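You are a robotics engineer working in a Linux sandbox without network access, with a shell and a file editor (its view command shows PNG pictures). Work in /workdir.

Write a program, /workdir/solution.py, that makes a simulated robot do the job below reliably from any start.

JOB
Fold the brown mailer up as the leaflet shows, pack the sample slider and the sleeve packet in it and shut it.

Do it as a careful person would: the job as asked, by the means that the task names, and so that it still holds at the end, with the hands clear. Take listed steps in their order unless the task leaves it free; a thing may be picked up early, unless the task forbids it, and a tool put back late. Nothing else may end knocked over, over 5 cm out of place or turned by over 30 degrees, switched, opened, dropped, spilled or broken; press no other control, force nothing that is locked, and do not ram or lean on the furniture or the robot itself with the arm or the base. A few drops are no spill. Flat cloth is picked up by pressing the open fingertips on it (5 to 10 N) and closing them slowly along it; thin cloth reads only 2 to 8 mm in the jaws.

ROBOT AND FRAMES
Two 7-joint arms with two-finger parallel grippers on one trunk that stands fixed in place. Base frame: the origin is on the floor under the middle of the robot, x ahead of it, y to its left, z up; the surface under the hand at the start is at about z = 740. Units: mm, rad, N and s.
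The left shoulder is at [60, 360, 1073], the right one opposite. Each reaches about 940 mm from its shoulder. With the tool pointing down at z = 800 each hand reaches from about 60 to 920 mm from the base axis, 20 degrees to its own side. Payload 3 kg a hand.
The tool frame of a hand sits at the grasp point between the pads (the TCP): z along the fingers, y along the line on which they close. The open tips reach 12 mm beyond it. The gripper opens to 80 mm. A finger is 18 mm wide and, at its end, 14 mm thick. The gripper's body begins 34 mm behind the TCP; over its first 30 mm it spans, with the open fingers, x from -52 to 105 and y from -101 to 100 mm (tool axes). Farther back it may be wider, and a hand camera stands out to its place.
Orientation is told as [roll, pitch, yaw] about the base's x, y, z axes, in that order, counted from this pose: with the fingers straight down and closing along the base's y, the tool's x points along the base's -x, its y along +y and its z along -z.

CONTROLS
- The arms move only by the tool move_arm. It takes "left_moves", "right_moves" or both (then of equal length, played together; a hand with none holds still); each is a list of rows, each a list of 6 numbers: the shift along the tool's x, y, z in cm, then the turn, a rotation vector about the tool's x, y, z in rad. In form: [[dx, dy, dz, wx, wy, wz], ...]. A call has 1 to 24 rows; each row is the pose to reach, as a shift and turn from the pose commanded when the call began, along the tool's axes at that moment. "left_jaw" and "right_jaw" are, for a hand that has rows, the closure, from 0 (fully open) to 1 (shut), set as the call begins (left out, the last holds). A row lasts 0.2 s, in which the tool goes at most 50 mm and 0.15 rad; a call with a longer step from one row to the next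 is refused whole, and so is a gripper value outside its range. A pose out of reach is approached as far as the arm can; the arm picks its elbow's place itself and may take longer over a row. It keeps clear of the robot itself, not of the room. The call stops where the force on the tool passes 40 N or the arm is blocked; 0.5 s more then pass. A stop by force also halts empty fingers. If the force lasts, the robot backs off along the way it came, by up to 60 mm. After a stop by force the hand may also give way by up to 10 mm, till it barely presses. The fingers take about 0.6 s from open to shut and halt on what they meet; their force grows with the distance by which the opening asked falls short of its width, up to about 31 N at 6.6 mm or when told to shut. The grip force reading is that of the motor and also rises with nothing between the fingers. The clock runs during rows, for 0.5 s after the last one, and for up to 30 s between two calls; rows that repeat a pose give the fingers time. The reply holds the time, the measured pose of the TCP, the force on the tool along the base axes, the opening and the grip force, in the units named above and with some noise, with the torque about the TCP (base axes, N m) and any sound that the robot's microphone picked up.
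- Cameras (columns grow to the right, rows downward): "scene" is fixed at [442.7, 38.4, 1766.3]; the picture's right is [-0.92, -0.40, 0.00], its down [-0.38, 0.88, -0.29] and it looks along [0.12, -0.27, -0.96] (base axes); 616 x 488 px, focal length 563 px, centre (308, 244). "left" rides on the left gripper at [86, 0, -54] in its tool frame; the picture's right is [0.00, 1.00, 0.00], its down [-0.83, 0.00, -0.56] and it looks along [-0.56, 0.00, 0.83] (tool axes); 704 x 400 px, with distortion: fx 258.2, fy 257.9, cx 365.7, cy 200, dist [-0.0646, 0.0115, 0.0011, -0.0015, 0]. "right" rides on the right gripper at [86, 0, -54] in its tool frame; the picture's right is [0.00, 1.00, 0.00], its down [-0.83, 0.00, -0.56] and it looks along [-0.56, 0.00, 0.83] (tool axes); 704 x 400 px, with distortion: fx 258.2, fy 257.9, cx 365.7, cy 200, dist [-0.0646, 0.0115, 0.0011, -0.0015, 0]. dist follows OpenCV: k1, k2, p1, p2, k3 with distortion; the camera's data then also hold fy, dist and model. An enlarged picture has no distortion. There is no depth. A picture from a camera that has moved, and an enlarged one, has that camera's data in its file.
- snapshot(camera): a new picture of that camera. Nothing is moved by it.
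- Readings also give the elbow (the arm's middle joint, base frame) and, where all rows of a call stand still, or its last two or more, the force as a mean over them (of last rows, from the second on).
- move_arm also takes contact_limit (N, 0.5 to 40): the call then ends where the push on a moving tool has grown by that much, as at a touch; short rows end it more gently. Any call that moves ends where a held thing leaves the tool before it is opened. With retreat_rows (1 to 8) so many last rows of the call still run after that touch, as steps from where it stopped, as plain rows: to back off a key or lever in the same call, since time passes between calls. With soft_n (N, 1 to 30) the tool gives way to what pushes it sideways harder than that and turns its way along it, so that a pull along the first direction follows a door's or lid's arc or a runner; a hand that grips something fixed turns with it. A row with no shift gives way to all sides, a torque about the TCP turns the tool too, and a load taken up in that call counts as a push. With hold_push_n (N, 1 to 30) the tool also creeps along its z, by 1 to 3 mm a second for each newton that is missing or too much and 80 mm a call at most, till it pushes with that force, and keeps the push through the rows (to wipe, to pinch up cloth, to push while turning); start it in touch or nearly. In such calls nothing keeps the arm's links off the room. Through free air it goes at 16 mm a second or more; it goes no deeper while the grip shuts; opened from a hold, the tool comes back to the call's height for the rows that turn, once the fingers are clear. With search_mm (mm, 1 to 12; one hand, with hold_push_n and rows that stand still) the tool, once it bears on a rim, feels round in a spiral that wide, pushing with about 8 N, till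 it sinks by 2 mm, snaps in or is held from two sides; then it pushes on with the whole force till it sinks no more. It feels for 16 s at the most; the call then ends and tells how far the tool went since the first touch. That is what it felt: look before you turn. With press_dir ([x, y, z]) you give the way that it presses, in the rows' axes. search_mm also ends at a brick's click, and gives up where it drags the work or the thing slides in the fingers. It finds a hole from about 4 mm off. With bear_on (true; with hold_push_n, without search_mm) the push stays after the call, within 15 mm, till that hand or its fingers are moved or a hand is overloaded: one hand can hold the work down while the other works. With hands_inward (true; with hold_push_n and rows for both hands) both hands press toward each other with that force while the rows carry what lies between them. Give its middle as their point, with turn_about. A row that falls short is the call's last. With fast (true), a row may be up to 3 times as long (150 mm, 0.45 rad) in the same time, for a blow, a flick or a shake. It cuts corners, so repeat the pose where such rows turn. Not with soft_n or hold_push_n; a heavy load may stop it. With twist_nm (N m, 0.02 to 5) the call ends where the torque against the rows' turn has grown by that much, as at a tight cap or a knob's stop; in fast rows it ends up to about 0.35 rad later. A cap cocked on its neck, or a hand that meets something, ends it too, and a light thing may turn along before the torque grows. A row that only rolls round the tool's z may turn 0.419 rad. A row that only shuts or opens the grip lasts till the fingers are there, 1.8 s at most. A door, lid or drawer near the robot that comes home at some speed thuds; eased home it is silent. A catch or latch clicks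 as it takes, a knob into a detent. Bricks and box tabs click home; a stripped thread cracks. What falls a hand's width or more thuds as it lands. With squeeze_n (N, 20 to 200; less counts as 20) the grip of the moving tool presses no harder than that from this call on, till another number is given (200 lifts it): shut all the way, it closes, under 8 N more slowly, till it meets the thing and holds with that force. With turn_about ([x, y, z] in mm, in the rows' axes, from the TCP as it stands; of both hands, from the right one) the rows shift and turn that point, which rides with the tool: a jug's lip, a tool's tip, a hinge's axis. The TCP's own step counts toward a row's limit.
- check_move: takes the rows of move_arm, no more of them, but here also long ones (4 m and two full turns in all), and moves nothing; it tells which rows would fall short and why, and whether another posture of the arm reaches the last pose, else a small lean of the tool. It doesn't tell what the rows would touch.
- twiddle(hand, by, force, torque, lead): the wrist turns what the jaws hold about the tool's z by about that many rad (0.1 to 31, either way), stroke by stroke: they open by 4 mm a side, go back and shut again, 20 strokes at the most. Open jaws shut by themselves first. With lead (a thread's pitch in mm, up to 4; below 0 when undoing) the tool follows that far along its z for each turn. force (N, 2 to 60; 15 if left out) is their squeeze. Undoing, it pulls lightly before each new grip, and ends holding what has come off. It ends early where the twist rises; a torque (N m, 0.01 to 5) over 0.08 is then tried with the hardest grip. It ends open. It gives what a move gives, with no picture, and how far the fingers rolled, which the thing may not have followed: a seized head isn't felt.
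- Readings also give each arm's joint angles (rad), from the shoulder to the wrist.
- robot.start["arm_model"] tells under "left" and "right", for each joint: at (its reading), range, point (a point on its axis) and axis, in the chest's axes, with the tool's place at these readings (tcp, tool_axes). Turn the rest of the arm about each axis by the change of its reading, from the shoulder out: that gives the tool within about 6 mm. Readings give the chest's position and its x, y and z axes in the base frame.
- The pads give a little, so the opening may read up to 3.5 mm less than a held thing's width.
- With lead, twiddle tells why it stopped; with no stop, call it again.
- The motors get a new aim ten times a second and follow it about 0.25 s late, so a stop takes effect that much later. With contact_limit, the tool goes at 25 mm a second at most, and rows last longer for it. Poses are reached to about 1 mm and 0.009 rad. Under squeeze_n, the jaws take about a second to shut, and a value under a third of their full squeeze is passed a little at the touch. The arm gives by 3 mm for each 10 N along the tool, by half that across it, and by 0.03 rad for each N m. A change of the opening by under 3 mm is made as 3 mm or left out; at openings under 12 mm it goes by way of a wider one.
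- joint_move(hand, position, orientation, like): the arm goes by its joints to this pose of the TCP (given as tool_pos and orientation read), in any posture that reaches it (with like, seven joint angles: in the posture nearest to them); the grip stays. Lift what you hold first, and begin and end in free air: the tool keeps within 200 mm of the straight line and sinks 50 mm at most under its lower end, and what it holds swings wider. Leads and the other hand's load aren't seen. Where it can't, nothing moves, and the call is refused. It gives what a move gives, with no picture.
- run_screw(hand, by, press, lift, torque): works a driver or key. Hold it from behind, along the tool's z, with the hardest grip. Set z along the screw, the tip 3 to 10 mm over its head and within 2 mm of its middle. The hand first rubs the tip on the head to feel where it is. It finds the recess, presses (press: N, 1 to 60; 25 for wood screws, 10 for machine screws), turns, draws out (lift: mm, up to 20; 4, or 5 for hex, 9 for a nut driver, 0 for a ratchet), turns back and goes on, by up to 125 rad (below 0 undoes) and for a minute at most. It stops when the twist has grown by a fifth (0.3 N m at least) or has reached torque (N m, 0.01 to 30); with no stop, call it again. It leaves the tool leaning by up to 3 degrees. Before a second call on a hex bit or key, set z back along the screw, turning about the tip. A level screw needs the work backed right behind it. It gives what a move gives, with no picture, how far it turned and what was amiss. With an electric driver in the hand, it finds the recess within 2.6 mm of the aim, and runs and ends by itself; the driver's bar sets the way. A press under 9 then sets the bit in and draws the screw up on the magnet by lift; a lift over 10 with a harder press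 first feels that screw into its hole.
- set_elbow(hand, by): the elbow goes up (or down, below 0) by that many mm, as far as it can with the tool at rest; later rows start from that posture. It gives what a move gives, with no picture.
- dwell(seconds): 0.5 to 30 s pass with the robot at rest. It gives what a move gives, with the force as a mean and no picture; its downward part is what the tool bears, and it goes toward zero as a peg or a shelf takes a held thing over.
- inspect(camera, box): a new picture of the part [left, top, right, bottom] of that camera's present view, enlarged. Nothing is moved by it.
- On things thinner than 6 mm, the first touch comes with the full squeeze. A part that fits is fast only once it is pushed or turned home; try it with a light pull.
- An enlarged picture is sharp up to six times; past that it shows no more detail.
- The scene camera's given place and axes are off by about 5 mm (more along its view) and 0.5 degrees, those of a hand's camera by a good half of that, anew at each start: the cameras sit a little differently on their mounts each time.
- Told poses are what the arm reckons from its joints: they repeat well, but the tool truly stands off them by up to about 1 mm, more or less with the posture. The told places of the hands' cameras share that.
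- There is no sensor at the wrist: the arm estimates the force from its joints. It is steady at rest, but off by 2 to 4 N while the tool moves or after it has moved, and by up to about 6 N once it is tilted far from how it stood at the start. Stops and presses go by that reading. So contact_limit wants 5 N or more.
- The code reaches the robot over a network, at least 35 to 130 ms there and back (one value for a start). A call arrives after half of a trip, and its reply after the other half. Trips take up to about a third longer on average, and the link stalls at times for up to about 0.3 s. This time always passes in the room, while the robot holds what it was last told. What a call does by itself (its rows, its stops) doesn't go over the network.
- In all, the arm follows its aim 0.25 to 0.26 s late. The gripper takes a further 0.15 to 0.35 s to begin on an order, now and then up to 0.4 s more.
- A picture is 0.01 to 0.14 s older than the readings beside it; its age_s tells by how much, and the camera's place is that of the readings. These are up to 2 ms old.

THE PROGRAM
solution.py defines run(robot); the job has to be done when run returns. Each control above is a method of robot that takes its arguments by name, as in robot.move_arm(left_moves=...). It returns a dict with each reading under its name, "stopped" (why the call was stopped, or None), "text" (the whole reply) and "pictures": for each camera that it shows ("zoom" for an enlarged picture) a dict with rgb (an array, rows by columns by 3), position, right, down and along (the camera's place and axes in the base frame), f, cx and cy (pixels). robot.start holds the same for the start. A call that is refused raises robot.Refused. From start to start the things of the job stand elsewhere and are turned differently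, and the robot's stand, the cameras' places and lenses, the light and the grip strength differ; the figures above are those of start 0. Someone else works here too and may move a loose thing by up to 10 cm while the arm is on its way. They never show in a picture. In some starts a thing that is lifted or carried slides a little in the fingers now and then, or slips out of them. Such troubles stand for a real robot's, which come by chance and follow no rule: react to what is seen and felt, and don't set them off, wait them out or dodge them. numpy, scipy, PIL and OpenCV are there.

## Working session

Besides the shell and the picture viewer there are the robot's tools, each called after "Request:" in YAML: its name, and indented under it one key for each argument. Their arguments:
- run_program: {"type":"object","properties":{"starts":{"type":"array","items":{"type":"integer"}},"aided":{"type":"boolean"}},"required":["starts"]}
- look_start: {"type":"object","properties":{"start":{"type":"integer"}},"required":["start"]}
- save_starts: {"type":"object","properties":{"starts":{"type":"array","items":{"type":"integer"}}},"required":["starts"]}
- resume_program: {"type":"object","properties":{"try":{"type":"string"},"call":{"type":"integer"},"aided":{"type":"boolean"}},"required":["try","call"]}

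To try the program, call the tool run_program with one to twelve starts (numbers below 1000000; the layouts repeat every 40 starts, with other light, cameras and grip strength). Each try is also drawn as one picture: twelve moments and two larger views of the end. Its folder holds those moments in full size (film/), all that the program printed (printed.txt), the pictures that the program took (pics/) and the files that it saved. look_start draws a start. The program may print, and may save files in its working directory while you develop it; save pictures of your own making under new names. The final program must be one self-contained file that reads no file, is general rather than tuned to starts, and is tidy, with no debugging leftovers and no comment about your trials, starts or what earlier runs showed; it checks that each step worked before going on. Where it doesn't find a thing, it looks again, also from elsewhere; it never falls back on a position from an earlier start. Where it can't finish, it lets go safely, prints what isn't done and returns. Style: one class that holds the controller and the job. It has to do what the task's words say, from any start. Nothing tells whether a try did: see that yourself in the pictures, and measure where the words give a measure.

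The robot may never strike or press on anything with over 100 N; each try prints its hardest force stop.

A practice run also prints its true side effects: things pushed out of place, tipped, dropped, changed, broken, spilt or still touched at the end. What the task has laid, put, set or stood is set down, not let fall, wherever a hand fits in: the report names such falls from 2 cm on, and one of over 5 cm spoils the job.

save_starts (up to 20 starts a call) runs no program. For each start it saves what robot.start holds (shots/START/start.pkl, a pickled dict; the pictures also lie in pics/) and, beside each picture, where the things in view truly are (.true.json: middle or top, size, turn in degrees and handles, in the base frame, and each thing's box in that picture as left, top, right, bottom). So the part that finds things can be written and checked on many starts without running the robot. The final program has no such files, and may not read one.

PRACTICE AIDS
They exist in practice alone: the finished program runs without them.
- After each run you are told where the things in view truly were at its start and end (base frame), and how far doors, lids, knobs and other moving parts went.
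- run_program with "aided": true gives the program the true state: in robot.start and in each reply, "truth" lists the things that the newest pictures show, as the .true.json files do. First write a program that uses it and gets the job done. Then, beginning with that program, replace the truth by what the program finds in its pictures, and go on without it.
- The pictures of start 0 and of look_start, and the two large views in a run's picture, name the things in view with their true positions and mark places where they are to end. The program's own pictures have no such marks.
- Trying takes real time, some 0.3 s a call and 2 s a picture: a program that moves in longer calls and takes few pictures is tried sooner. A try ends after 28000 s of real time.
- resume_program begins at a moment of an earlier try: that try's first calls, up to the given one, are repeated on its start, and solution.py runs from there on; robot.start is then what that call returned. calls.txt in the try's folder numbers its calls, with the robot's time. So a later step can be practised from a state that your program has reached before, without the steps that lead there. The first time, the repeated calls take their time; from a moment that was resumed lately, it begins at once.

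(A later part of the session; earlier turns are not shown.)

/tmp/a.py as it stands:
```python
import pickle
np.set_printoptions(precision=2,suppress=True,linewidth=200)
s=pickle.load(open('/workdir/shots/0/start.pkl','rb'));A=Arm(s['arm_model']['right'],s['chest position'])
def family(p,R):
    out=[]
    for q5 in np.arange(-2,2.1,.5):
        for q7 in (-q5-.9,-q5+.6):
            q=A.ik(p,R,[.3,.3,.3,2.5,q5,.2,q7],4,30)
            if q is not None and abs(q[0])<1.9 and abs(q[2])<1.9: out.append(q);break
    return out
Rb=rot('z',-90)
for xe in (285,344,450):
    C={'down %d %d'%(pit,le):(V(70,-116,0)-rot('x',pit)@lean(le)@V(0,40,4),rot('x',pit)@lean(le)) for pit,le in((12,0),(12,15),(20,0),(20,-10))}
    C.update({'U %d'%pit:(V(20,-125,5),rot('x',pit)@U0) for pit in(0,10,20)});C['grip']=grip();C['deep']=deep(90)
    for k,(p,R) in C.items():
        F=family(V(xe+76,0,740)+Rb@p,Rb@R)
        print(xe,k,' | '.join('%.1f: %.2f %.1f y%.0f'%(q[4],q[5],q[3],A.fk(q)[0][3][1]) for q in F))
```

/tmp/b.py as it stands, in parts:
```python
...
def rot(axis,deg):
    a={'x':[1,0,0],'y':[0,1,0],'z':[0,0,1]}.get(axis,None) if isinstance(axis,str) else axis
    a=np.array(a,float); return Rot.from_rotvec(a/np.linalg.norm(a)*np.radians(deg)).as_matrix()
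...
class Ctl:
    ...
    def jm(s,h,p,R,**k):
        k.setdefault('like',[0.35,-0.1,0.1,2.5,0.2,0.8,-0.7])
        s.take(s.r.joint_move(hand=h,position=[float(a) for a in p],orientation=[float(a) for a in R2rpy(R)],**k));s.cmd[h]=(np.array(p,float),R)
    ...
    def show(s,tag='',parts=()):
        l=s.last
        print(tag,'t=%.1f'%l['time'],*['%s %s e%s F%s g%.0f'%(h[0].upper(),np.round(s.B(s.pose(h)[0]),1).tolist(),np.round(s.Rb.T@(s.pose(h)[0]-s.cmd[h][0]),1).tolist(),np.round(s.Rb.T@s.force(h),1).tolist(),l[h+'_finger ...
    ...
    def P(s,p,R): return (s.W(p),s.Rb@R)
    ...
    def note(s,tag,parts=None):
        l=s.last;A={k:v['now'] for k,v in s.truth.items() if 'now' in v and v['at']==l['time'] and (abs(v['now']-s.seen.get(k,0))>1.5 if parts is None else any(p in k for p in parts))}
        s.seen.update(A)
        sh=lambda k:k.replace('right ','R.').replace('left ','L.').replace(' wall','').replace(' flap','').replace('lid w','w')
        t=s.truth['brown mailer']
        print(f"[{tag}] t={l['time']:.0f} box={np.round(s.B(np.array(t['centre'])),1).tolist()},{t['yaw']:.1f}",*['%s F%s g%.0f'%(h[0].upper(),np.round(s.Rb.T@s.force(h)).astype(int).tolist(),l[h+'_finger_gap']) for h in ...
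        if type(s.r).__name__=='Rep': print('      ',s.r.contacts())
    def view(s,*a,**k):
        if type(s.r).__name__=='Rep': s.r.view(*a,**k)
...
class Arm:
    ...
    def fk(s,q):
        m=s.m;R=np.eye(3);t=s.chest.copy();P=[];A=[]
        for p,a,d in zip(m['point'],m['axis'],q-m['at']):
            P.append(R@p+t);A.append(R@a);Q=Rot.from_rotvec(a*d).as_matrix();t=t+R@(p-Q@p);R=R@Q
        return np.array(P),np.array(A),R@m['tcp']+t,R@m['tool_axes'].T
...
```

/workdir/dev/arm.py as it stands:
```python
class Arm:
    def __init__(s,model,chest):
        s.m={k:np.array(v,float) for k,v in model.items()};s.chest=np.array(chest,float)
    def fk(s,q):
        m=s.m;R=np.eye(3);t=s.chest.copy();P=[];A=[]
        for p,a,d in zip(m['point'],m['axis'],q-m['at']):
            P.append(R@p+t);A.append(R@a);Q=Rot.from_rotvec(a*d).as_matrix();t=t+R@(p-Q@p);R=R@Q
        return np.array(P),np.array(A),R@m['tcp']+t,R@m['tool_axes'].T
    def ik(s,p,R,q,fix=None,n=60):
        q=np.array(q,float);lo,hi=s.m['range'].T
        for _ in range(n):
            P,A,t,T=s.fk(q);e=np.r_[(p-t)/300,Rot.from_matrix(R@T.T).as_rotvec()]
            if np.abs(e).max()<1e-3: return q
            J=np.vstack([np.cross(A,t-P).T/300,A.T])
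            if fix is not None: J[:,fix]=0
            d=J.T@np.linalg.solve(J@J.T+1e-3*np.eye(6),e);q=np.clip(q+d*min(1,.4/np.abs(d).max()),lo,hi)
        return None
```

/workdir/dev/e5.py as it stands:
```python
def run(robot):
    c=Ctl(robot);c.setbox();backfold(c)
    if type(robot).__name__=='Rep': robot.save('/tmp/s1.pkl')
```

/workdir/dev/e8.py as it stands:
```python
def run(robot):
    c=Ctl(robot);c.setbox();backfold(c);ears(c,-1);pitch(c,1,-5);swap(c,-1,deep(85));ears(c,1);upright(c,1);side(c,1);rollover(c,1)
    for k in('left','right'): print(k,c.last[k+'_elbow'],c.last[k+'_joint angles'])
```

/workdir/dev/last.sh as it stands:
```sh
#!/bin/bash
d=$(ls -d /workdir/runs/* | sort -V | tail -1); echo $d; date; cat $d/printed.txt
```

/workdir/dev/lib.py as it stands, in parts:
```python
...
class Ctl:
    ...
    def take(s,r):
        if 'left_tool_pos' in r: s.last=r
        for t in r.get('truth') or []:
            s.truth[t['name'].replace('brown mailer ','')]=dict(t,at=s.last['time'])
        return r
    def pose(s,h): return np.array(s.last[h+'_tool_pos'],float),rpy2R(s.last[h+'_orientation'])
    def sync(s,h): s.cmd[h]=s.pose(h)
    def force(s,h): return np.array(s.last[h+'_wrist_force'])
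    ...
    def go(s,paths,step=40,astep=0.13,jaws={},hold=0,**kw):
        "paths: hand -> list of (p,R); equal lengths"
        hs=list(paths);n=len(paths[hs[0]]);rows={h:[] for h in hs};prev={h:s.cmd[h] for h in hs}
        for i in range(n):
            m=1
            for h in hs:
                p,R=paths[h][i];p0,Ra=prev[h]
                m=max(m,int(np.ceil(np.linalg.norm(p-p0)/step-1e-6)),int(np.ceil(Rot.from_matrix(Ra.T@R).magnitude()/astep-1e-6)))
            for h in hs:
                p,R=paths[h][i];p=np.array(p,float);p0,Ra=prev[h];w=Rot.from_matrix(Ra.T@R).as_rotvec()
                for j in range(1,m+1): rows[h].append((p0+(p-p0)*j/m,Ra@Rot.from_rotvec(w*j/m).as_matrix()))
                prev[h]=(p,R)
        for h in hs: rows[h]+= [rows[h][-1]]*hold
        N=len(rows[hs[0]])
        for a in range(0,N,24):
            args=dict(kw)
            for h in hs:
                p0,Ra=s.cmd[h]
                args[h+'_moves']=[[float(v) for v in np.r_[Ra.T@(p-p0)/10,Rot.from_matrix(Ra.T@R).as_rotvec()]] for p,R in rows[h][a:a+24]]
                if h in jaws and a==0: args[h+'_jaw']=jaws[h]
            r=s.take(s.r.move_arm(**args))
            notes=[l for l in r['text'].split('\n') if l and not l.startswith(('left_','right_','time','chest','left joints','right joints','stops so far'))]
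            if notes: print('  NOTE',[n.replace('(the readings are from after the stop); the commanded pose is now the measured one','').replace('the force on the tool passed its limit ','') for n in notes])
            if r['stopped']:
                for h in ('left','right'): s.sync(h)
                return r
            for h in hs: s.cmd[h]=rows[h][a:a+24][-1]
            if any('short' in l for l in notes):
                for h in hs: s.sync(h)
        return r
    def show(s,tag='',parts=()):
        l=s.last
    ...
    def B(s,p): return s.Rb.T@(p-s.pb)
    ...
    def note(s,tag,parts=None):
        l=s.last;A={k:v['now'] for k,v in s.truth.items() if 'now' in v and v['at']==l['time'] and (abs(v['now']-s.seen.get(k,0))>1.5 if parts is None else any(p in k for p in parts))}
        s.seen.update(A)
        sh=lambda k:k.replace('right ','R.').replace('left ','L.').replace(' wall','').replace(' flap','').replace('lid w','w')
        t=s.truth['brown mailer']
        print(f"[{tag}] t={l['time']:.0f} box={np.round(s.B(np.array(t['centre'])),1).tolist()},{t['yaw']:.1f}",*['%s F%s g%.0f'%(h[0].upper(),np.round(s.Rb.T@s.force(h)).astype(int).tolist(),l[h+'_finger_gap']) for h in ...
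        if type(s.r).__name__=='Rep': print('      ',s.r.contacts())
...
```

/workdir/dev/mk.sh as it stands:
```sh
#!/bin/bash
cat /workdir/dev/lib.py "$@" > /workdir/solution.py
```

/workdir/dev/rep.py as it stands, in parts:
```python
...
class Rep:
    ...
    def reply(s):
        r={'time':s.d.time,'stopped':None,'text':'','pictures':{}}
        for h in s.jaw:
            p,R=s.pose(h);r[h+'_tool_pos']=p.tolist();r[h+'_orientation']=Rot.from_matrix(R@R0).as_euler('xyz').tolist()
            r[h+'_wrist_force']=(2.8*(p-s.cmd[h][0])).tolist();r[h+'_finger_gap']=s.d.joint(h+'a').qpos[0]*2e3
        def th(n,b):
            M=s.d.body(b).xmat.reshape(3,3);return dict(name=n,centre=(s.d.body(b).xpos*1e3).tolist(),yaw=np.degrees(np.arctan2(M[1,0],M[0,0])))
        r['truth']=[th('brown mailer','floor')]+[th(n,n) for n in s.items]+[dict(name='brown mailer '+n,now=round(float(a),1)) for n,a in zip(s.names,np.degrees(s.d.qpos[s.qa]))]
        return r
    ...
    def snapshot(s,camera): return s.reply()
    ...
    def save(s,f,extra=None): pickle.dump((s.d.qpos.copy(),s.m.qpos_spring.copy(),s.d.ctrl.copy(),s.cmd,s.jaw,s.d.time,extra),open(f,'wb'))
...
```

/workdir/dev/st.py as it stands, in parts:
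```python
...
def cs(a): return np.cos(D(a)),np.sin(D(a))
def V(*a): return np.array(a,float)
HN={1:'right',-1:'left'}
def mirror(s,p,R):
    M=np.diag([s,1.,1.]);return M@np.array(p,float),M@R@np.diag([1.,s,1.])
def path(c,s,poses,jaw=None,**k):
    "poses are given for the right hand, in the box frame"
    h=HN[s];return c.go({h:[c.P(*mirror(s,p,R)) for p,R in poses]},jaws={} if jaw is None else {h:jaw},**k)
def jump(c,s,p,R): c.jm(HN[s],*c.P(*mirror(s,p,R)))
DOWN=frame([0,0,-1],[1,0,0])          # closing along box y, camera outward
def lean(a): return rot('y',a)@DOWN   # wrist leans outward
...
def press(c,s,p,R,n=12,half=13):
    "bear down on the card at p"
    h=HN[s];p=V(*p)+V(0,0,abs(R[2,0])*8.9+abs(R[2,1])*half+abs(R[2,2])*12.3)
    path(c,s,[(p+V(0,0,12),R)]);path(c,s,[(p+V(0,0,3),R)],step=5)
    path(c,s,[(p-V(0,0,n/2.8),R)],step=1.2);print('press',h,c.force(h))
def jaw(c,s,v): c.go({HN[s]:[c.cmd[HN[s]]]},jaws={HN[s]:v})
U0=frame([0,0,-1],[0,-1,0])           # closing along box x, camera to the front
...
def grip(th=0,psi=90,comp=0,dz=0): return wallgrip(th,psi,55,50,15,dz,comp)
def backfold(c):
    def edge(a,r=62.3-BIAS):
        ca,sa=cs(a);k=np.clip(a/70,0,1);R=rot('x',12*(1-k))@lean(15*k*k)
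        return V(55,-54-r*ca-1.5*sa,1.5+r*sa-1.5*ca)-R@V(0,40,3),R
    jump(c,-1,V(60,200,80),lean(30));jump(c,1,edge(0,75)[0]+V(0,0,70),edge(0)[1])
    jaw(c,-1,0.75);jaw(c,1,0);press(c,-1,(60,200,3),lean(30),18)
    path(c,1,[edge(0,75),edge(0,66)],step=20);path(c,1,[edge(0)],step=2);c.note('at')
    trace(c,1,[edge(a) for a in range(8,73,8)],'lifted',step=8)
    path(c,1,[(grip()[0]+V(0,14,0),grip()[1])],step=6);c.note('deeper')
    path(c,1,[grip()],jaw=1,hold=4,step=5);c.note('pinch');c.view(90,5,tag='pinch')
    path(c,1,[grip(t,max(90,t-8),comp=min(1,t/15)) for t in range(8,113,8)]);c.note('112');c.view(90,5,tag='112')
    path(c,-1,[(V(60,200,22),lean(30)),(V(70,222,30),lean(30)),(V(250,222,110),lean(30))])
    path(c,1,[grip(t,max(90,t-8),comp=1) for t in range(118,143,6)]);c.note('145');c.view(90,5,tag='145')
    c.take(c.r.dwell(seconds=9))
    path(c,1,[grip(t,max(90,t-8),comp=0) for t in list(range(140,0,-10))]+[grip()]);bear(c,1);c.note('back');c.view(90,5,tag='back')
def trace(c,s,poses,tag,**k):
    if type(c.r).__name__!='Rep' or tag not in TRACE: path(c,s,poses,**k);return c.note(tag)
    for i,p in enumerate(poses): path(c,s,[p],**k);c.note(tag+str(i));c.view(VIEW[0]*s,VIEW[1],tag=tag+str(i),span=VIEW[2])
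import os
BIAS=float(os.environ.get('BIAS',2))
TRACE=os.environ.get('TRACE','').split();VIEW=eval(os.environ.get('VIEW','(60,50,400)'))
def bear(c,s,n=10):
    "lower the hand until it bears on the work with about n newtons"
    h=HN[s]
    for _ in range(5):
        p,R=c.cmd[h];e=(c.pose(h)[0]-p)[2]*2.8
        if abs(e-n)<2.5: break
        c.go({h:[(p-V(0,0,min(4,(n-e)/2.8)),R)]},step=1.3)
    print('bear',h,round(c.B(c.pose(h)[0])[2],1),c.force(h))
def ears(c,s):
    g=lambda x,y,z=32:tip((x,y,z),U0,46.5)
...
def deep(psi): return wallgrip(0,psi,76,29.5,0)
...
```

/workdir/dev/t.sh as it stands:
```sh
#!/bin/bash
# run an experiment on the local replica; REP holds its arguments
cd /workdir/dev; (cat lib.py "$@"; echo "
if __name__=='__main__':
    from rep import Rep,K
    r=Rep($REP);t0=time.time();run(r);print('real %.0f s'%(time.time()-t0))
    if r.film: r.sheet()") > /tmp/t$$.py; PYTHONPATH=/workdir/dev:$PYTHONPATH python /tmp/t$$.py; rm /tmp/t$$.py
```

```bash
cd /workdir; python - <<'E'
s=open('dev/st.py').read()
s=s.replace("jump(c,-1,V(60,200,80),lean(30));jump(c,1,edge","H=rot('x',1)@lean(20);jump(c,-1,V(45,58,80),H);jump(c,1,edge")
s=s.replace("jaw(c,-1,0.75);jaw(c,1,0);press(c,-1,(60,200,3),lean(30),18)","jaw(c,-1,0);jaw(c,1,0);press(c,-1,(45,58,3),H,18,half=53)")
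s=s.replace("c.view(90,5,tag='pinch')\n","c.view(90,5,tag='pinch')\n    path(c,-1,[(V(45,58,35),H),(V(60,200,45),lean(30))],jaw=0.75);press(c,-1,(60,200,3),lean(30),15)\n")
open('dev/st.py','w').write(s)
E
export REP="k=K*1.1,mu=0.45,pad=0.8"; for b in 2 0.3 4; do BIAS=$b dev/t.sh st.py e5.py | grep '^\[' | cut -c1-260; done;  REP="k=K*1.1,mu=0.45,pad=0.5" TRACE=lifted dev/t.sh st.py e5.py | grep '^\[' | head -13| cut -c1-200
```

```text
[at] t=11 box=[0.0, 0.1, 1.5],-89.9 L F[0, 1, 14] g80 R F[0, -5, 0] g80 
[lifted] t=13 box=[0.1, 0.2, 1.5],-89.9 L F[0, 1, 14] g80 R F[0, -2, -1] g80 front=72
[deeper] t=14 box=[0.1, 0.2, 1.5],-89.9 L F[0, 1, 14] g80 R F[0, -3, 3] g80 front=65
[pinch] t=16 box=[0.1, 1.6, 1.5],-89.6 L F[0, 1, 14] g80 R F[0, 3, 2] g3 front=89
[112] t=25 box=[0.3, 74.2, 52.6],-89.9 L F[0, 0, 14] g20 R F[-1, 0, 8] g3 front=-6 back=110
[145] t=28 box=[0.2, 99.9, 43.4],-90.0 L F[0, 0, 0] g20 R F[0, 1, 8] g2 back=134 lid=9 L.back ear=-2
[back] t=47 box=[0.1, -0.1, 1.5],-90.0 L F[0, 0, 0] g20 R F[0, -1, 10] g3 front=90 back=68 lid=1 L.back ear=-0
[at] t=10 box=[-0.0, -0.0, 1.5],-90.0 L F[0, 1, 14] g80 R F[0, -1, 0] g80 
[lifted] t=14 box=[0.0, 0.0, 1.5],-90.0 L F[0, 1, 14] g80 R F[0, -2, 0] g80 front=71
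[deeper] t=15 box=[0.0, 0.0, 1.5],-90.0 L F[0, 1, 14] g80 R F[0, -3, 3] g80 front=65
[pinch] t=17 box=[0.0, 1.5, 1.5],-89.7 L F[0, 1, 14] g80 R F[0, 3, 2] g3 front=89
[112] t=25 box=[0.2, 74.2, 52.6],-89.9 L F[0, 0, 14] g20 R F[-1, 0, 9] g3 front=-6 back=110
[145] t=28 box=[0.1, 99.9, 43.2],-90.0 L F[0, 0, 0] g20 R F[0, 1, 8] g3 front=-8 back=134 lid=9 L.back ear=-2
[back] t=47 box=[-0.1, -0.1, 1.5],-90.0 L F[0, 0, 0] g20 R F[0, -1, 10] g3 front=90 back=68 lid=1
[at] t=11 box=[-0.0, 1.0, 1.5],-89.6 L F[0, 2, 14] g80 R F[2, -7, 0] g80 
[lifted] t=13 box=[-0.1, 1.1, 1.5],-89.6 L F[0, 2, 14] g80 R F[0, -3, 2] g80 front=70
[deeper] t=14 box=[-0.1, 1.1, 1.5],-89.6 L F[0, 2, 14] g80 R F[0, -3, 2] g80 front=64
[pinch] t=16 box=[0.1, 2.0, 1.5],-89.6 L F[0, 1, 14] g80 R F[-1, 4, 2] g3 front=89
[112] t=24 box=[0.5, 74.2, 52.6],-89.8 L F[0, 0, 14] g20 R F[-1, 0, 8] g3 front=-6 back=110
[145] t=28 box=[0.5, 99.9, 43.4],-89.9 L F[0, 0, 0] g20 R F[0, 1, 8] g2 back=134 lid=9 L.back ear=-2
[back] t=46 box=[0.3, -0.1, 1.5],-90.0 L F[0, 0, 0] g20 R F[0, -1, 10] g3 front=90 back=68 lid=0 L.back ear=-0
[at] t=11 box=[0.0, 0.1, 1.5],-89.9 L F[0, 1, 14] g80 R F[0, -5, 0] g80 
[lifted0] t=11 box=[0.0, 0.2, 1.5],-89.9 L F[0, 1, 14] g80 R F[1, -4, 0] g80 front=8
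[lifted1] t=12 box=[0.1, 0.2, 1.5],-89.9 L F[0, 1, 14] g80 R F[1, -4, 0] g80 front=16
[lifted2] t=13 box=[0.1, 0.2, 1.5],-89.9 L F[0, 1, 14] g80 R F[1, -4, 0] g80 front=24
[lifted3] t=13 box=[0.1, 0.2, 1.5],-89.9 L F[0, 1, 14] g80 R F[0, -4, 1] g80 front=32
[lifted4] t=14 box=[0.1, 0.2, 1.5],-89.9 L F[0, 1, 14] g80 R F[0, -4, 1] g80 front=40
[lifted5] t=15 box=[0.1, 0.2, 1.5],-89.9 L F[0, 1, 14] g80 R F[0, -3, 1] g80 front=48
[lifted6] t=16 box=[0.1, 0.2, 1.5],-89.9 L F[0, 1, 14] g80 R F[0, -3, 0] g80 front=56
[lifted7] t=16 box=[0.1, 0.2, 1.5],-89.9 L F[0, 1, 14] g80 R F[0, -2, 0] g80 front=64
[lifted8] t=17 box=[0.1, 0.2, 1.5],-89.9 L F[0, 1, 14] g80 R F[0, -2, -1] g80 front=72
[deeper] t=18 box=[0.1, 0.3, 1.5],-89.9 L F[0, 1, 14] g80 R F[0, -2, 1] g80 front=65
[pinch] t=20 box=[0.2, 1.7, 1.5],-89.6 L F[0, 0, 14] g80 R F[-1, 4, 1] g3 front=89
[112] t=29 box=[0.5, 74.1, 52.6],-89.8 L F[0, 0, 14] g20 R F[-1, 0, 8] g3 front=-6 back=110
```

```bash
cd /workdir; python - <<'E'
s=open('dev/lib.py').read()
s=s.replace("                for h in hs: s.sync(h)\n        return r","                for h in hs: s.sync(h)\n                return r\n        return r")
s=s.replace("        if 'left_tool_pos' in r: s.last=r\n","        if 'left_tool_pos' in r: s.last=r\n        if 'left_elbow' in r: open('log.txt','a').write(json.dumps({k:r[k] for k in r if k.startswith(('left_','right_','time'))})+'\\n')\n")
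s=s.replace("l[h+'_finger_gap']) for h in('left','right')],' '.join(f'{sh(k)}","l[h+'_finger_gap'])+(' e%.0f'%l[h+'_elbow'][1] if h+'_elbow' in l else '') for h in('left','right')],' '.join(f'{sh(k)}")
open('dev/lib.py','w').write(s)
s=open('dev/st.py').read()
s=s.replace("os.environ.get('BIAS',2)","os.environ.get('BIAS',3)").replace(";print('press',h,c.force(h))","").replace("    print('bear',h,round(c.B(c.pose(h)[0])[2],1),c.force(h))\n","")
open('dev/st.py','w').write(s)
E
dev/mk.sh dev/st.py dev/e8.py
```

```text
(no output)
```

Request:
resume_program:
  try: "runs/023_start6"
  call: 44
  aided: true

```text
start 6: the program ran to its end; ended at 285 s after 93 calls; force stops 4, the hardest at 59 N; side effects: sample box front is still touched; picture: runs/036_start6/film.png
truly, at the start (base frame, mm): brown mailer middle [496.0, 14.0, 741.0], turned 90.0 degrees; sample slider middle [631.0, 370.0, 749.0], turned -123.0 degrees; brown mailer inside top [492.0, 14.0, 743.0], turned 90.0 degrees; sleeve packet middle [674.0, -159.0, 749.0], turned -146.0 degrees; brown mailer left front ear middle [580.0, -100.0, 741.0], turned to -0.0 degrees (shut 90.0, open 0.0); brown mailer left wall top middle [496.0, -146.0, 741.0], turned to 0.0 degrees (shut 90.0, open 0.0); brown mailer left inner wall middle [496.0, -180.0, 741.0], turned to 0.0 degrees (shut 90.0, open 0.0); brown mailer left outer wall middle [496.0, -111.0, 741.0], turned to -0.0 degrees (shut 90.0, open 0.0); brown mailer front wall middle [581.0, 14.0, 741.0], turned to 0.0 degrees (shut 90.0, open 0.0); brown mailer left back ear middle [412.0, -100.0, 741.0], turned to 0.0 degrees (shut 90.0, open 0.0); brown mailer right inner wall middle [496.0, 208.0, 741.0], turned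 to 0.0 degrees (shut 90.0, open 0.0); brown mailer right wall top middle [496.0, 174.0, 741.0], turned to 0.0 degrees (shut 90.0, open 0.0); brown mailer right front ear middle [580.0, 128.0, 741.0], turned to -0.0 degrees (shut 90.0, open 0.0); brown mailer right outer wall middle [496.0, 139.0, 741.0], turned to -0.0 degrees (shut 90.0, open 0.0); brown mailer back wall middle [410.0, 14.0, 741.0], turned to -0.0 degrees (shut 90.0, open 0.0); brown mailer right back ear middle [412.0, 128.0, 741.0], turned to -0.0 degrees (shut 90.0, open 0.0)
truly, at the end (base frame, mm): brown mailer middle [444.0, 1.0, 742.0], turned -88.0 degrees; sample slider middle [631.0, 370.0, 749.0], turned -123.0 degrees; brown mailer inside top [448.0, 2.0, 743.0], turned -88.0 degrees; sleeve packet middle [674.0, -159.0, 749.0], turned -146.0 degrees; brown mailer front wall middle [359.0, -1.0, 741.0], turned to -0.0 degrees (shut 90.0, open 0.0); brown mailer left outer wall middle [440.0, 126.0, 742.0], turned to 0.0 degrees (shut 90.0, open 0.0); brown mailer left wall top middle [439.0, 161.0, 742.0], turned to -0.1 degrees (shut 90.0, open 0.0); brown mailer left inner wall middle [438.0, 195.0, 742.0], turned to 0.1 degrees (shut 90.0, open 0.0); brown mailer right inner wall middle [451.0, -193.0, 742.0], turned to 0.0 degrees (shut 90.0, open 0.0); brown mailer right wall top middle [449.0, -158.0, 742.0], turned to -0.1 degrees (shut 90.0, open 0.0); brown mailer right outer wall middle [448.0, -123.0, 742.0], turned to -0.0 degrees (shut 90.0, open 0.0); brown mailer left back ear middle [525.0, 118.0, 742.0], turned to 1.0 degrees (shut 90.0, open 0.0); brown mailer right front ear middle [364.0, -115.0, 742.0], turned to 0.8 degrees (shut 90.0, open 0.0); brown mailer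 back wall middle [530.0, 4.0, 742.0], turned to -0.0 degrees (shut 90.0, open 0.0); brown mailer right back ear middle [532.0, -109.0, 742.0], turned to 0.1 degrees (shut 90.0, open 0.0); brown mailer left lid wing middle [610.0, 112.0, 742.0], turned to 0.1 degrees (shut 90.0, open 0.0)
truly, parts that move: brown mailer left front ear turns from 90 (shut) to 0 (open) degrees: -0 at the start, -0 to 0.1 on the way, 0.1 at the end; brown mailer left wall top turns from 90 (shut) to 0 (open) degrees: 0 at the start, -0.9 to 0.3 on the way, -0.1 at the end; brown mailer left inner wall turns from 90 (shut) to 0 (open) degrees: 0 at the start, 0 to 0.9 on the way, 0.1 at the end; brown mailer left outer wall turns from 90 (shut) to 0 (open) degrees: -0 at the start, -0 to 0.2 on the way, 0 at the end; brown mailer front wall turns from 90 (shut) to 0 (open) degrees: 0 at the start, -0.1 to 0 on the way, -0 at the end; brown mailer left back ear turns from 90 (shut) to 0 (open) degrees: 0 at the start, 0 to 1.2 on the way, 1 at the end; brown mailer right inner wall turns from 90 (shut) to 0 (open) degrees: 0 at the start, 0 to 0.4 on the way, 0 at the end; brown mailer right wall top turns from 90 (shut) to 0 (open) degrees: 0 at the start, -0.4 to 0.1 on the way, -0.1 at the end
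]
[b2] t=150 box=[-4.0, 14.0, 2.0],-89.0 L F[0, 1, 4] g80 e478 R F[0, 2, -1] g0 e-294 
[b2-off] t=161 box=[-6.0, 14.0, 2.0],-90.0 L F[2, 0, 0] g80 e621 R F[0, 2, -1] g0 e-294 
[both] t=172 box=[-6.0, 14.0, 2.0],-90.0 L F[1, 0, 3] g0 e252 R F[0, 3, -2] g0 e-264 
[swapped] t=182 box=[-6.0, 14.0, 2.0],-90.0 L F[0, 0, 8] g0 e240 R F[1, 1, -2] g16 e-493 
[f] t=193 box=[-6.0, 14.0, 2.0],-90.0 L F[-1, 1, 7] g0 e240 R F[0, 0, -1] g80 e-322 
[f-off] t=200 box=[-6.0, 14.0, 2.0],-90.0 L F[0, 1, 6] g0 e240 R F[-1, 2, -1] g80 e-333 
[b1] t=211 box=[-6.0, 14.0, 2.0],-90.0 L F[-1, 1, 7] g0 e240 R F[0, 2, -2] g30 e-503 
  NOTE ['stopped in row 4 (right hand): at 49 N ']
[b2] t=216 box=[-1.0, 21.0, 2.0],-88.0 L F[0, 1, 1] g0 e240 R F[-1, 2, 1] g80 e-464 
[b2-off] t=227 box=[-1.0, 22.0, 2.0],-88.0 L F[0, 1, 2] g0 e240 R F[0, -1, -2] g80 e-602 
[upright] t=236 box=[-1.0, 23.0, 2.0],-88.0 L F[1, 1, 2] g0 e240 R F[-1, 7, -1] g80 e-403 
[clamped] t=238 box=[-1.0, 23.0, 2.0],-88.0 L F[0, 1, 1] g0 e272 R F[-1, 6, -1] g80 e-403 
[let go] t=242 box=[-1.0, 23.0, 1.0],-88.0 L F[0, 0, 2] g0 e272 R F[-1, 6, -2] g80 e-426 
[rolled] t=246 box=[0.0, 23.0, 2.0],-88.0 L F[2, -1, 2] g0 e296 R F[0, 3, -1] g80 e-358 
[under] t=249 box=[0.0, 23.0, 2.0],-88.0 L F[2, 0, 3] g0 e296 R F[-1, 4, -1] g80 e-401 
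[down] t=251 box=[-1.0, 23.0, 2.0],-88.0 L F[-1, 0, 10] g0 e272 R F[0, 3, 0] g80 e-401 
[lift] t=254 box=[-1.0, 23.0, 2.0],-88.0 L F[0, 0, 10] g0 e272 R F[-1, 3, 0] g80 e-331 
[loose] t=260 box=[-1.0, 23.0, 2.0],-88.0 L F[-1, -1, 12] g0 e272 R F[0, 4, 0] g80 e-308 
[roll] t=272 box=[-1.0, 23.0, 2.0],-88.0 L F[0, 0, 13] g0 e272 R F[0, 1, -1] g42 e-168 
[g32] t=273 box=[-1.0, 23.0, 2.0],-88.0 L F[0, 1, 12] g0 e272 R F[1, 1, -2] g32 e-170 
[g22] t=275 box=[-1.0, 23.0, 2.0],-88.0 L F[0, 1, 12] g0 e272 R F[0, 2, 0] g22 e-172 
[g12] t=276 box=[-1.0, 23.0, 2.0],-88.0 L F[0, 1, 12] g0 e272 R F[0, 1, 0] g12 e-174 
[shut] t=278 box=[-1.0, 23.0, 2.0],-88.0 L F[0, 1, 12] g0 e272 R F[0, 1, 0] g0 e-174 
[eased] t=279 box=[0.0, 23.0, 2.0],-88.0 L F[0, 1, 9] g0 e260 R F[0, 1, 0] g0 e-174 
[pressed] t=281 box=[0.0, 23.0, 2.0],-88.0 L F[0, 1, 9] g0 e260 R F[1, 1, 0] g0 e-171 
[opened] t=283 box=[0.0, 23.0, 2.0],-88.0 L F[0, 1, 10] g0 e260 R F[0, 2, 1] g24 e-175 
[left it] t=285 box=[0.0, 23.0, 2.0],-88.0 L F[-1, 1, 10] g0 e260 R F[-1, 1, -2] g24 e-374 
left [237.0, 260.0, 1328.9] [0.433, 0.421, 0.199, 2.587, -0.567, 0.155, -0.391]
right [132.0, -374.1, 1391.1] [1.475, -0.14, -1.096, 2.733, -0.262, 0.485, 0.618]
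```

```bash
cd /workdir; dev/last.sh | head -14 | cut -c1-220; python - <<'E'
import json,numpy as np
for l in open('/workdir/runs/036_start6/log.txt').readlines()[:13]:
    r=json.loads(l);print(r['time'],r['right_tool_pos'],r['right_orientation'],r['right_wrist_force'],r['right_finger_gap'],r['right_joint angles'])
E
```

```text
/workdir/runs/036_start6
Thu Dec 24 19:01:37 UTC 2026
[at] t=79 box=[0.0, 1.0, 1.0],-89.0 L F[-2, 0, 16] g80 e306 R F[0, -4, -2] g80 e-172 
[lifted] t=81 box=[1.0, 5.0, 1.0],-87.0 L F[1, 3, 13] g80 e306 R F[-2, 2, -2] g80 e-319 
[deeper] t=82 box=[1.0, 5.0, 1.0],-87.0 L F[0, 2, 14] g80 e306 R F[0, 2, -3] g80 e-312 
[pinch] t=84 box=[1.0, 5.0, 1.0],-87.0 L F[0, 2, 14] g80 e306 R F[0, 1, 1] g0 e-307 
[112] t=93 box=[1.0, 4.0, 2.0],-87.0 L F[-2, -4, 15] g20 e362 R F[-1, 2, 1] g0 e-387 
[145] t=97 box=[1.0, 4.0, 2.0],-87.0 L F[0, 0, 2] g20 e450 R F[-2, 3, 1] g0 e-361 
[back] t=117 box=[1.0, 4.0, 2.0],-87.0 L F[0, 0, 1] g20 e450 R F[0, 2, -2] g0 e-295 
[f] t=128 box=[1.0, 4.0, 2.0],-87.0 L F[-2, 2, 2] g80 e319 R F[0, 2, -1] g0 e-294 
[f-off] t=135 box=[1.0, 4.0, 2.0],-87.0 L F[2, 1, 0] g80 e333 R F[0, 1, -1] g0 e-294 
[b1] t=146 box=[1.0, 4.0, 2.0],-87.0 L F[1, -1, 1] g30 e506 R F[-1, 3, 0] g0 e-294 
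  NOTE ['stopped in row 4 (left hand): at 49 N ']
[b2] t=150 box=[-4.0, 14.0, 2.0],-89.0 L F[0, 1, 4] g80 e478 R F[0, 2, -1] g0 e-294 
64.0 [350.6, -156.6, 859.3] [-0.002, 0.002, 0.0] [2.3, 0.6, -0.5] 0.0 [1.306, -0.124, -0.752, 2.864, -0.234, 0.38, 0.773]
66.4 [350.5, -157.1, 859.3] [-0.002, 0.002, 0.0] [3.0, 1.2, -1.0] 0.0 [1.304, -0.126, -0.752, 2.866, -0.237, 0.38, 0.775]
68.5 [330.7, -54.0, 820.9] [-0.211, 0.003, 1.569] [1.1, -1.2, -0.3] 0.0 [1.344, 0.182, -0.529, 2.737, -0.56, 0.126, -0.187]
69.9 [330.6, -54.2, 821.1] [-0.211, 0.002, 1.566] [1.0, -1.3, -0.1] 0.0 [1.344, 0.18, -0.529, 2.738, -0.56, 0.126, -0.187]
71.5 [330.7, -54.2, 821.1] [-0.211, 0.002, 1.569] [0.7, -1.4, -0.5] 79.7 [1.342, 0.18, -0.527, 2.738, -0.56, 0.124, -0.188]
72.5 [330.4, -54.1, 821.2] [-0.211, 0.002, 1.569] [0.3, -2.2, -0.8] 79.7 [1.342, 0.18, -0.527, 2.738, -0.56, 0.124, -0.188]
73.5 [330.5, -54.1, 821.2] [-0.211, 0.002, 1.569] [-0.2, -1.6, -1.1] 79.7 [1.342, 0.18, -0.527, 2.738, -0.56, 0.124, -0.188]
75.7 [330.4, -54.1, 821.2] [-0.211, 0.002, 1.569] [-0.2, -1.6, -1.1] 79.7 [1.342, 0.18, -0.527, 2.738, -0.56, 0.124, -0.188]
77.3 [339.2, -54.0, 750.9] [-0.211, 0.003, 1.567] [-0.8, 1.3, -2.8] 79.7 [1.283, 0.471, -0.468, 2.653, -0.543, -0.086, -0.15]
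78.7 [344.4, -54.8, 750.9] [-0.208, 0.004, 1.572] [-4.5, -0.4, -2.0] 79.9 [1.253, 0.471, -0.452, 2.644, -0.548, -0.079, -0.166]
81.4 [387.6, -54.5, 800.9] [-0.002, -0.264, 1.571] [1.5, 1.8, -1.7] 79.7 [-0.044, 0.4, 0.639, 2.642, -0.267, 0.035, -0.766]
82.4 [381.1, -54.4, 792.2] [-0.002, -0.264, 1.571] [1.6, 0.1, -2.7] 79.7 [0.014, 0.414, 0.585, 2.649, -0.276, 0.002, -0.752]
84.4 [366.6, -54.1, 791.8] [-0.002, -0.264, 1.571] [0.6, 0.5, 0.6] 0.0 [0.044, 0.398, 0.576, 2.684, -0.271, -0.028, -0.731]
```

```bash
cd /workdir; sed -n 52,56p runs/036_start6/calls.txt; cat > dev/e9.py <<'E'
def run(robot):
    c=Ctl(robot);c.pb=V(420,0,740);c.Rb=rot('z',-90)
    def edge(a,r=62.3-BIAS):
        ca,sa=cs(a);k=np.clip(a/70,0,1);R=rot('x',12*(1-k))@lean(15*k*k)
        return V(55,-54-r*ca-1.5*sa,1.5+r*sa-1.5*ca)-R@V(0,40,3),R
    c.cmd['right']=c.P(*edge(0));c.show()
    for a in (2,4,6,8,12,16,24):
        path(c,1,[edge(a)]);c.note('a%d'%a,['front wall','back wall']);print('   ',(c.pose('right')[0]-c.cmd['right'][0]).round(1),c.last['right_joint angles'])
        if a in(2,8): Image.fromarray(robot.snapshot(camera='right')['pictures']['right']['rgb']).save('a%d.png'%a)
E
dev/mk.sh dev/st.py dev/e9.py
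```

```text
52 77.3 s move_arm
53 78.7 s move_arm
54 81.4 s move_arm
55 82.4 s move_arm
56 84.4 s move_arm
```

Request:
resume_program:
  try: "runs/036_start6"
  call: 53
  aided: true

```text
start 6: the program ran to its end; ended at 85 s after 9 calls; force stops 0; side effects: sample box is still touched; picture: runs/037_start6/film.png
truly, at the start (base frame, mm): brown mailer middle [496.0, 14.0, 741.0], turned 90.0 degrees; sample slider middle [631.0, 370.0, 749.0], turned -123.0 degrees; brown mailer inside top [492.0, 14.0, 743.0], turned 90.0 degrees; sleeve packet middle [674.0, -159.0, 749.0], turned -146.0 degrees; brown mailer left front ear middle [580.0, -100.0, 741.0], turned to -0.0 degrees (shut 90.0, open 0.0); brown mailer left wall top middle [496.0, -146.0, 741.0], turned to 0.0 degrees (shut 90.0, open 0.0); brown mailer left inner wall middle [496.0, -180.0, 741.0], turned to 0.0 degrees (shut 90.0, open 0.0); brown mailer left outer wall middle [496.0, -111.0, 741.0], turned to -0.0 degrees (shut 90.0, open 0.0); brown mailer front wall middle [581.0, 14.0, 741.0], turned to 0.0 degrees (shut 90.0, open 0.0); brown mailer left back ear middle [412.0, -100.0, 741.0], turned to 0.0 degrees (shut 90.0, open 0.0); brown mailer right inner wall middle [496.0, 208.0, 741.0], turned to 0.0 degrees (shut 90.0, open 0.0); brown mailer right wall top middle [496.0, 174.0, 741.0], turned to 0.0 degrees (shut 90.0, open 0.0); brown mailer right front ear middle [580.0, 128.0, 741.0], turned to -0.0 degrees (shut 90.0, open 0.0); brown mailer right outer wall middle [496.0, 139.0, 741.0], turned to -0.0 degrees (shut 90.0, open 0.0); brown mailer back wall middle [410.0, 14.0, 741.0], turned to -0.0 degrees (shut 90.0, open 0.0); brown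 mailer right back ear middle [412.0, 128.0, 741.0], turned to -0.0 degrees (shut 90.0, open 0.0)
truly, at the end (base frame, mm): brown mailer middle [426.0, 0.0, 741.0], turned -87.0 degrees; sample slider middle [631.0, 370.0, 749.0], turned -123.0 degrees; brown mailer inside top [430.0, 0.0, 743.0], turned -87.0 degrees; sleeve packet middle [674.0, -159.0, 749.0], turned -146.0 degrees; brown mailer back wall middle [512.0, 4.0, 741.0], turned to 0.0 degrees (shut 90.0, open 0.0); brown mailer front wall middle [341.0, -5.0, 741.0], turned to -0.0 degrees (shut 90.0, open 0.0); brown mailer right front ear middle [348.0, -118.0, 742.0], turned to 0.9 degrees (shut 90.0, open 0.0); brown mailer left back ear middle [504.0, 117.0, 742.0], turned to 1.2 degrees (shut 90.0, open 0.0); brown mailer left outer wall middle [420.0, 124.0, 742.0], turned to 0.0 degrees (shut 90.0, open 0.0); brown mailer right outer wall middle [432.0, -125.0, 742.0], turned to 0.0 degrees (shut 90.0, open 0.0); brown mailer lid middle [595.0, 8.0, 742.0], turned to -0.0 degrees (shut 90.0, open 0.0); brown mailer left lid wing middle [590.0, 113.0, 742.0], turned to 0.1 degrees (shut 90.0, open 0.0); brown mailer left wall top middle [418.0, 159.0, 742.0], turned to 0.3 degrees (shut 90.0, open 0.0); brown mailer right wall top middle [434.0, -160.0, 742.0], turned to 0.1 degrees (shut 90.0, open 0.0); brown mailer left front ear middle [336.0, 109.0, 742.0], turned to 0.0 degrees (shut 90.0, open 0.0); brown mailer right back ear middle [516.0, -110.0, 742.0], turned to 0.1 degrees (shut 90.0, open 0.0)
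truly, parts that move: brown mailer left front ear turns from 90 (shut) to 0 (open) degrees: -0 at the start, -0 to -0 on the way, 0 at the end; brown mailer left wall top turns from 90 (shut) to 0 (open) degrees: 0 at the start, 0 to 0.3 on the way, 0.3 at the end; brown mailer left inner wall turns from 90 (shut) to 0 (open) degrees: 0 at the start, 0 to 0 on the way, 0 at the end; brown mailer left outer wall turns from 90 (shut) to 0 (open) degrees: -0 at the start, -0 to -0 on the way, 0 at the end; brown mailer front wall turns from 90 (shut) to 0 (open) degrees: 0 at the start, 0 to 9.8 on the way, -0 at the end; brown mailer left back ear turns from 90 (shut) to 0 (open) degrees: 0 at the start, 0 to 1.2 on the way, 1.2 at the end; brown mailer right inner wall turns from 90 (shut) to 0 (open) degrees: 0 at the start, 0 to 0 on the way, 0 at the end; brown mailer right wall top turns from 90 (shut) to 0 (open) degrees: 0 at the start, 0 to 0.1 on the way, 0.1 at the end
 t=78.7 L [-46.2, 60.2, 17.3] e[0.0, 0.0, 0.0] F[-2.3, -0.5, 16.2] g80 R [54.9, -75.5, 10.8] e[-0.1, -0.7, -0.5] F[0.4, -4.5, -2.0] g80 {}
[a2] t=80 box=[-1.0, 3.0, 1.0],-89.0 L F[0, 1, 13] g80 e306 R F[2, -2, -2] g80 e-178 back=0 front=2
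    [-0.3  0.3  0. ] [1.218, 0.457, -0.426, 2.642, -0.552, -0.063, -0.178]
[a4] t=80 box=[-1.0, 3.0, 1.0],-89.0 L F[-1, 1, 14] g80 e306 R F[1, -3, -2] g80 e-179 back=0 front=4
    [-0.2  0.5 -0.1] [1.216, 0.45, -0.422, 2.644, -0.553, -0.058, -0.18]
[a6] t=81 box=[0.0, 3.0, 1.0],-89.0 L F[-1, 1, 14] g80 e306 R F[-1, -3, -3] g80 e-184 back=0 front=5
    [-0.1  0.6 -0.6] [1.183, 0.44, -0.396, 2.642, -0.555, -0.044, -0.192]
[a8] t=82 box=[0.0, 3.0, 1.0],-89.0 L F[-1, 1, 14] g80 e306 R F[0, -1, -4] g80 e-187 back=0 front=6
    [-0.5  1.5  0.2] [1.171, 0.429, -0.386, 2.646, -0.553, -0.044, -0.195]
[a12] t=83 box=[0.0, 4.0, 1.0],-88.0 L F[0, 1, 13] g80 e306 R F[1, -1, -4] g80 e-193 back=0 front=8
    [0.1 0.8 0.1] [1.136, 0.412, -0.36, 2.648, -0.553, -0.028, -0.208]
[a16] t=84 box=[0.0, 5.0, 2.0],-88.0 L F[-1, 2, 14] g80 e306 R F[0, -3, -4] g80 e-203 back=0 front=10
    [0.4 0.6 0.4] [1.066, 0.391, -0.3, 2.649, -0.545, -0.005, -0.237]
[a24] t=85 box=[0.0, 6.0, 1.0],-87.0 L F[0, 2, 14] g80 e305 R F[0, 0, -2] g80 e-219 back=0 front=-0
    [1.1 1.7 0.6] [0.932, 0.36, -0.187, 2.651, -0.518, 0.014, -0.298]
```

```bash
cd /workdir; python - <<'E'
s=open('/tmp/a.py').read()
s=s.replace("((12,0),(12,15),(20,0),(20,-10))","((25,-10),(30,-10),(30,-20),(35,-20),(30,-30))").replace("    C.update({'U %d'%pit:(V(20,-125,5),rot('x',pit)@U0) for pit in(0,10,20)});C['grip']=grip();C['deep']=deep(90)\n","").replace("np.arange(-2,2.1,.5)","np.arange(-2.1,0.1,.3)").replace("(285,344,450)","(285,450)").replace("V(70,-116,0)","V(55,-116,0)")
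s=s.replace("'%.1f: %.2f %.1f y%.0f'%(q[4],q[5],q[3],A.fk(q)[0][3][1])","'%.1f: %.2f %.1f j7 %.1f e%s'%(q[4],q[5],q[3],q[6],A.fk(q)[0][3].round().astype(int))")
open('/tmp/a.py','w').write(s)
E
cat dev/lib.py dev/st.py dev/arm.py /tmp/a.py > /tmp/b.py; time python /tmp/b.py
```

```text
285 down 25 -10 -1.8: 1.29 2.6 j7 0.8 e[ 349 -370 1225] | -1.5: 0.65 2.6 j7 0.8 e[ 212 -241 1337] | -1.2: 0.29 2.6 j7 0.7 e[ 106 -174 1338] | -0.9: 0.14 2.7 j7 0.5 e[  55 -151 1324]
285 down 30 -10 -1.8: 1.27 2.6 j7 0.9 e[ 334 -341 1250] | -1.5: 0.62 2.6 j7 0.9 e[ 176 -217 1343] | -1.2: 0.27 2.6 j7 0.8 e[  67 -160 1331]
285 down 30 -20 -1.8: 1.75 2.5 j7 0.8 e[ 379 -363 1143] | -1.5: 1.19 2.5 j7 0.8 e[ 291 -276 1288] | -1.2: 0.74 2.6 j7 0.7 e[ 166 -199 1337] | -0.9: 0.50 2.6 j7 0.6 e[  80 -162 1332]
285 down 35 -20 -1.8: 1.76 2.5 j7 0.9 e[ 374 -343 1161] | -1.5: 1.20 2.5 j7 0.9 e[ 272 -256 1298] | -1.2: 0.75 2.6 j7 0.8 e[ 139 -186 1338] | -0.9: 0.51 2.6 j7 0.6 e[  51 -154 1326]
285 down 30 -30 -1.8: 2.11 2.4 j7 0.8 e[ 386 -352 1060] | -1.5: 1.61 2.4 j7 0.8 e[ 349 -293 1211] | -1.2: 1.14 2.4 j7 0.7 e[ 241 -219 1306] | -0.9: 0.84 2.5 j7 0.6 e[ 137 -170 1327] | -0.6: 0.67 2.5 j7 0.4 e[  60 -143 1317]
450 down 25 -10 -2.1: -0.55 2.0 j7 1.7 e[ 100  -52 1175] | -1.8: 1.09 2.3 j7 0.4 e[ 345 -391 1230] | -1.5: 0.57 2.3 j7 0.5 e[ 264 -260 1308] | -1.2: 0.26 2.4 j7 0.4 e[ 197 -180 1309] | -0.9: 0.12 2.4 j7 0.2 e[ 161 -145 1297] | -0.6: 0.06 2.4 j7 -0.0 e[ 138 -127 1288] | -0.3: 0.03 2.5 j7 -0.3 e[ 121 -115 1280] | 0.0: 0.02 2.5 j7 -0.5 e[ 107 -106 1273]
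450 down 30 -10 -2.1: -0.47 2.0 j7 1.7 e[  79  -51 1176] | -1.8: 0.97 2.4 j7 0.6 e[ 322 -347 1268] | -1.5: 0.43 2.3 j7 0.6 e[ 219 -208 1315] | -1.2: 0.15 2.4 j7 0.5 e[ 154 -141 1297] | -0.9: 0.04 2.4 j7 0.3 e[ 123 -116 1281] | -0.6: -0.01 2.5 j7 0.0 e[ 104 -105 1272] | -0.3: -0.03 2.5 j7 -0.2 e[  91  -97 1265] | 0.0: -0.03 2.5 j7 -0.4 e[  81  -92 1258]
450 down 30 -20 -1.8: 1.42 2.3 j7 0.5 e[ 360 -378 1201] | -1.5: 0.94 2.3 j7 0.5 e[ 287 -273 1292] | -1.2: 0.59 2.3 j7 0.4 e[ 205 -187 1309] | -0.9: 0.39 2.3 j7 0.3 e[ 148 -138 1296] | -0.6: 0.29 2.4 j7 0.1 e[ 110 -111 1279] | -0.3: 0.24 2.4 j7 -0.2 e[  81  -94 1262] | 0.0: 0.22 2.4 j7 -0.4 e[  57  -82 1245]
450 down 35 -20 -1.8: 1.37 2.3 j7 0.6 e[ 348 -351 1227] | -1.5: 0.88 2.3 j7 0.6 e[ 258 -241 1304] | -1.2: 0.53 2.3 j7 0.5 e[ 172 -159 1306] | -0.9: 0.34 2.4 j7 0.4 e[ 116 -118 1285] | -0.6: 0.24 2.4 j7 0.2 e[  80  -96 1265] | -0.3: 0.20 2.4 j7 -0.1 e[  54  -83 1247]
450 down 30 -30 -1.8: 1.75 2.2 j7 0.5 e[ 379 -370 1145] | -1.5: 1.33 2.2 j7 0.5 e[ 328 -294 1248] | -1.2: 0.96 2.2 j7 0.4 e[ 248 -210 1294] | -0.9: 0.71 2.2 j7 0.3 e[ 177 -150 1294] | -0.6: 0.57 2.3 j7 0.1 e[ 123 -113 1277] | -0.3: 0.50 2.3 j7 -0.1 e[  81  -89 1254] | 0.0: 0.47 2.3 j7 -0.3 e[  45  -72 1227]
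real	0m1.710s
user	0m1.655s
sys	0m0.163s
```

```bash
cd /workdir; python - <<'E'
s=open('dev/st.py').read()
a=s.index("def backfold(c):");b=s.index("    path(c,1,[grip()],jaw=1,hold=4")
s=s[:a]+'''def backfold(c):
    def edge(a,r=62.3):
        ca,sa=cs(a);k=np.clip((a-30)/36,0,1);R=rot('x',30*(1-k))@lean(30*k-15)
        return V(55,-54-r*ca-1.5*sa,1.5+r*sa-1.5*ca)-R@V(0,40,2-8*k),R
    H=rot('x',1)@lean(20);jump(c,-1,V(45,58,80),H);jump(c,1,edge(0,75)[0]+V(0,0,70),edge(0)[1],like=[.5,.6,0,2.5,-1.5,.9,.7])
    jaw(c,-1,0);jaw(c,1,0);press(c,-1,(45,58,3),H,18,half=53)
    path(c,1,[edge(0,75),edge(-8,75),edge(-8)],step=20);c.note('at')
    trace(c,1,[edge(a) for a in range(0,67,6)],'lifted',step=8)
'''+s[b:]
s=s.replace("def jump(c,s,p,R): c.jm(HN[s],*c.P(*mirror(s,p,R)))","def jump(c,s,p,R,**k): c.jm(HN[s],*c.P(*mirror(s,p,R)),**k)")
s=s.replace("c.view(90,5,tag='pinch')\n","c.view(90,5,tag='pinch');assert c.last['right_finger_gap']>1.5\n")
open('dev/st.py','w').write(s)
E
export REP="k=K*1.1,mu=0.45,pad=0.8"; dev/t.sh st.py e5.py | head -8| cut -c1-260;  REP="k=K*1.1,mu=0.3,pad=0.4" TRACE=lifted dev/t.sh st.py e5.py | grep '^\[' | head -14| cut -c1-200; dev/mk.sh dev/st.py dev/e8.py
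```

```text
[at] t=10 box=[-0.0, -0.0, 1.5],-90.0 L F[0, 1, 14] g80 R F[0, 0, 0] g80 
       L.tipb|floor 13.2, L.tipa|back 1.0
[lifted] t=13 box=[0.0, 0.0, 1.5],-90.0 L F[0, 1, 14] g80 R F[0, -4, 3] g80 front=64
       L.tipb|floor 16.3, L.tipa|back 1.1, R.tipa|front 5.6
[pinch] t=15 box=[0.1, 1.7, 1.5],-89.6 L F[0, 0, 14] g80 R F[-2, 4, 2] g3 front=89
       L.tipb|floor 14.2, L.tipa|back 3.8
[112] t=23 box=[0.7, 74.2, 52.6],-89.8 L F[0, 0, 14] g20 R F[-2, 0, 9] g3 front=-6 back=110
       L.tipa|lid 6.7, L.tipb|lid 7.0
[at] t=10 box=[-0.0, -0.0, 1.5],-90.0 L F[0, 1, 14] g80 R F[0, 0, 0] g80 
[lifted0] t=11 box=[-0.0, -0.0, 1.5],-90.0 L F[0, 1, 14] g80 R F[0, 0, 0] g80 
[lifted1] t=11 box=[-0.0, -0.0, 1.5],-90.0 L F[0, 0, 14] g80 R F[0, 0, -1] g80 front=6
[lifted2] t=12 box=[-0.0, -0.0, 1.5],-90.0 L F[0, 0, 14] g80 R F[0, -1, -1] g80 front=12
[lifted3] t=13 box=[-0.0, -0.0, 1.5],-90.0 L F[0, 0, 14] g80 R F[0, -1, -1] g80 front=18
[lifted4] t=13 box=[-0.0, -0.0, 1.5],-90.0 L F[0, 0, 14] g80 R F[0, -1, -1] g80 front=23
[lifted5] t=14 box=[-0.0, -0.0, 1.5],-90.0 L F[0, 0, 14] g80 R F[0, -1, -1] g80 front=29
[lifted6] t=15 box=[0.0, -0.0, 1.5],-90.0 L F[0, 0, 14] g80 R F[-1, -2, 0] g80 front=35
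[lifted7] t=16 box=[0.0, -0.0, 1.5],-90.0 L F[0, 0, 14] g80 R F[0, -3, 0] g80 front=41
[lifted8] t=16 box=[0.0, -0.0, 1.5],-90.0 L F[0, 0, 14] g80 R F[0, -3, 1] g80 front=47
[lifted9] t=17 box=[-0.0, -0.0, 1.5],-90.0 L F[0, 0, 14] g80 R F[0, -3, 1] g80 front=53
[lifted10] t=18 box=[0.0, 0.0, 1.5],-90.0 L F[0, 0, 14] g80 R F[0, -3, 1] g80 front=59
[lifted11] t=18 box=[-0.0, 0.0, 1.5],-90.0 L F[0, 0, 14] g80 R F[0, -3, 2] g80 front=65
[pinch] t=20 box=[0.2, 1.8, 1.5],-89.6 L F[0, 0, 14] g80 R F[-2, 4, 1] g3 front=89
```

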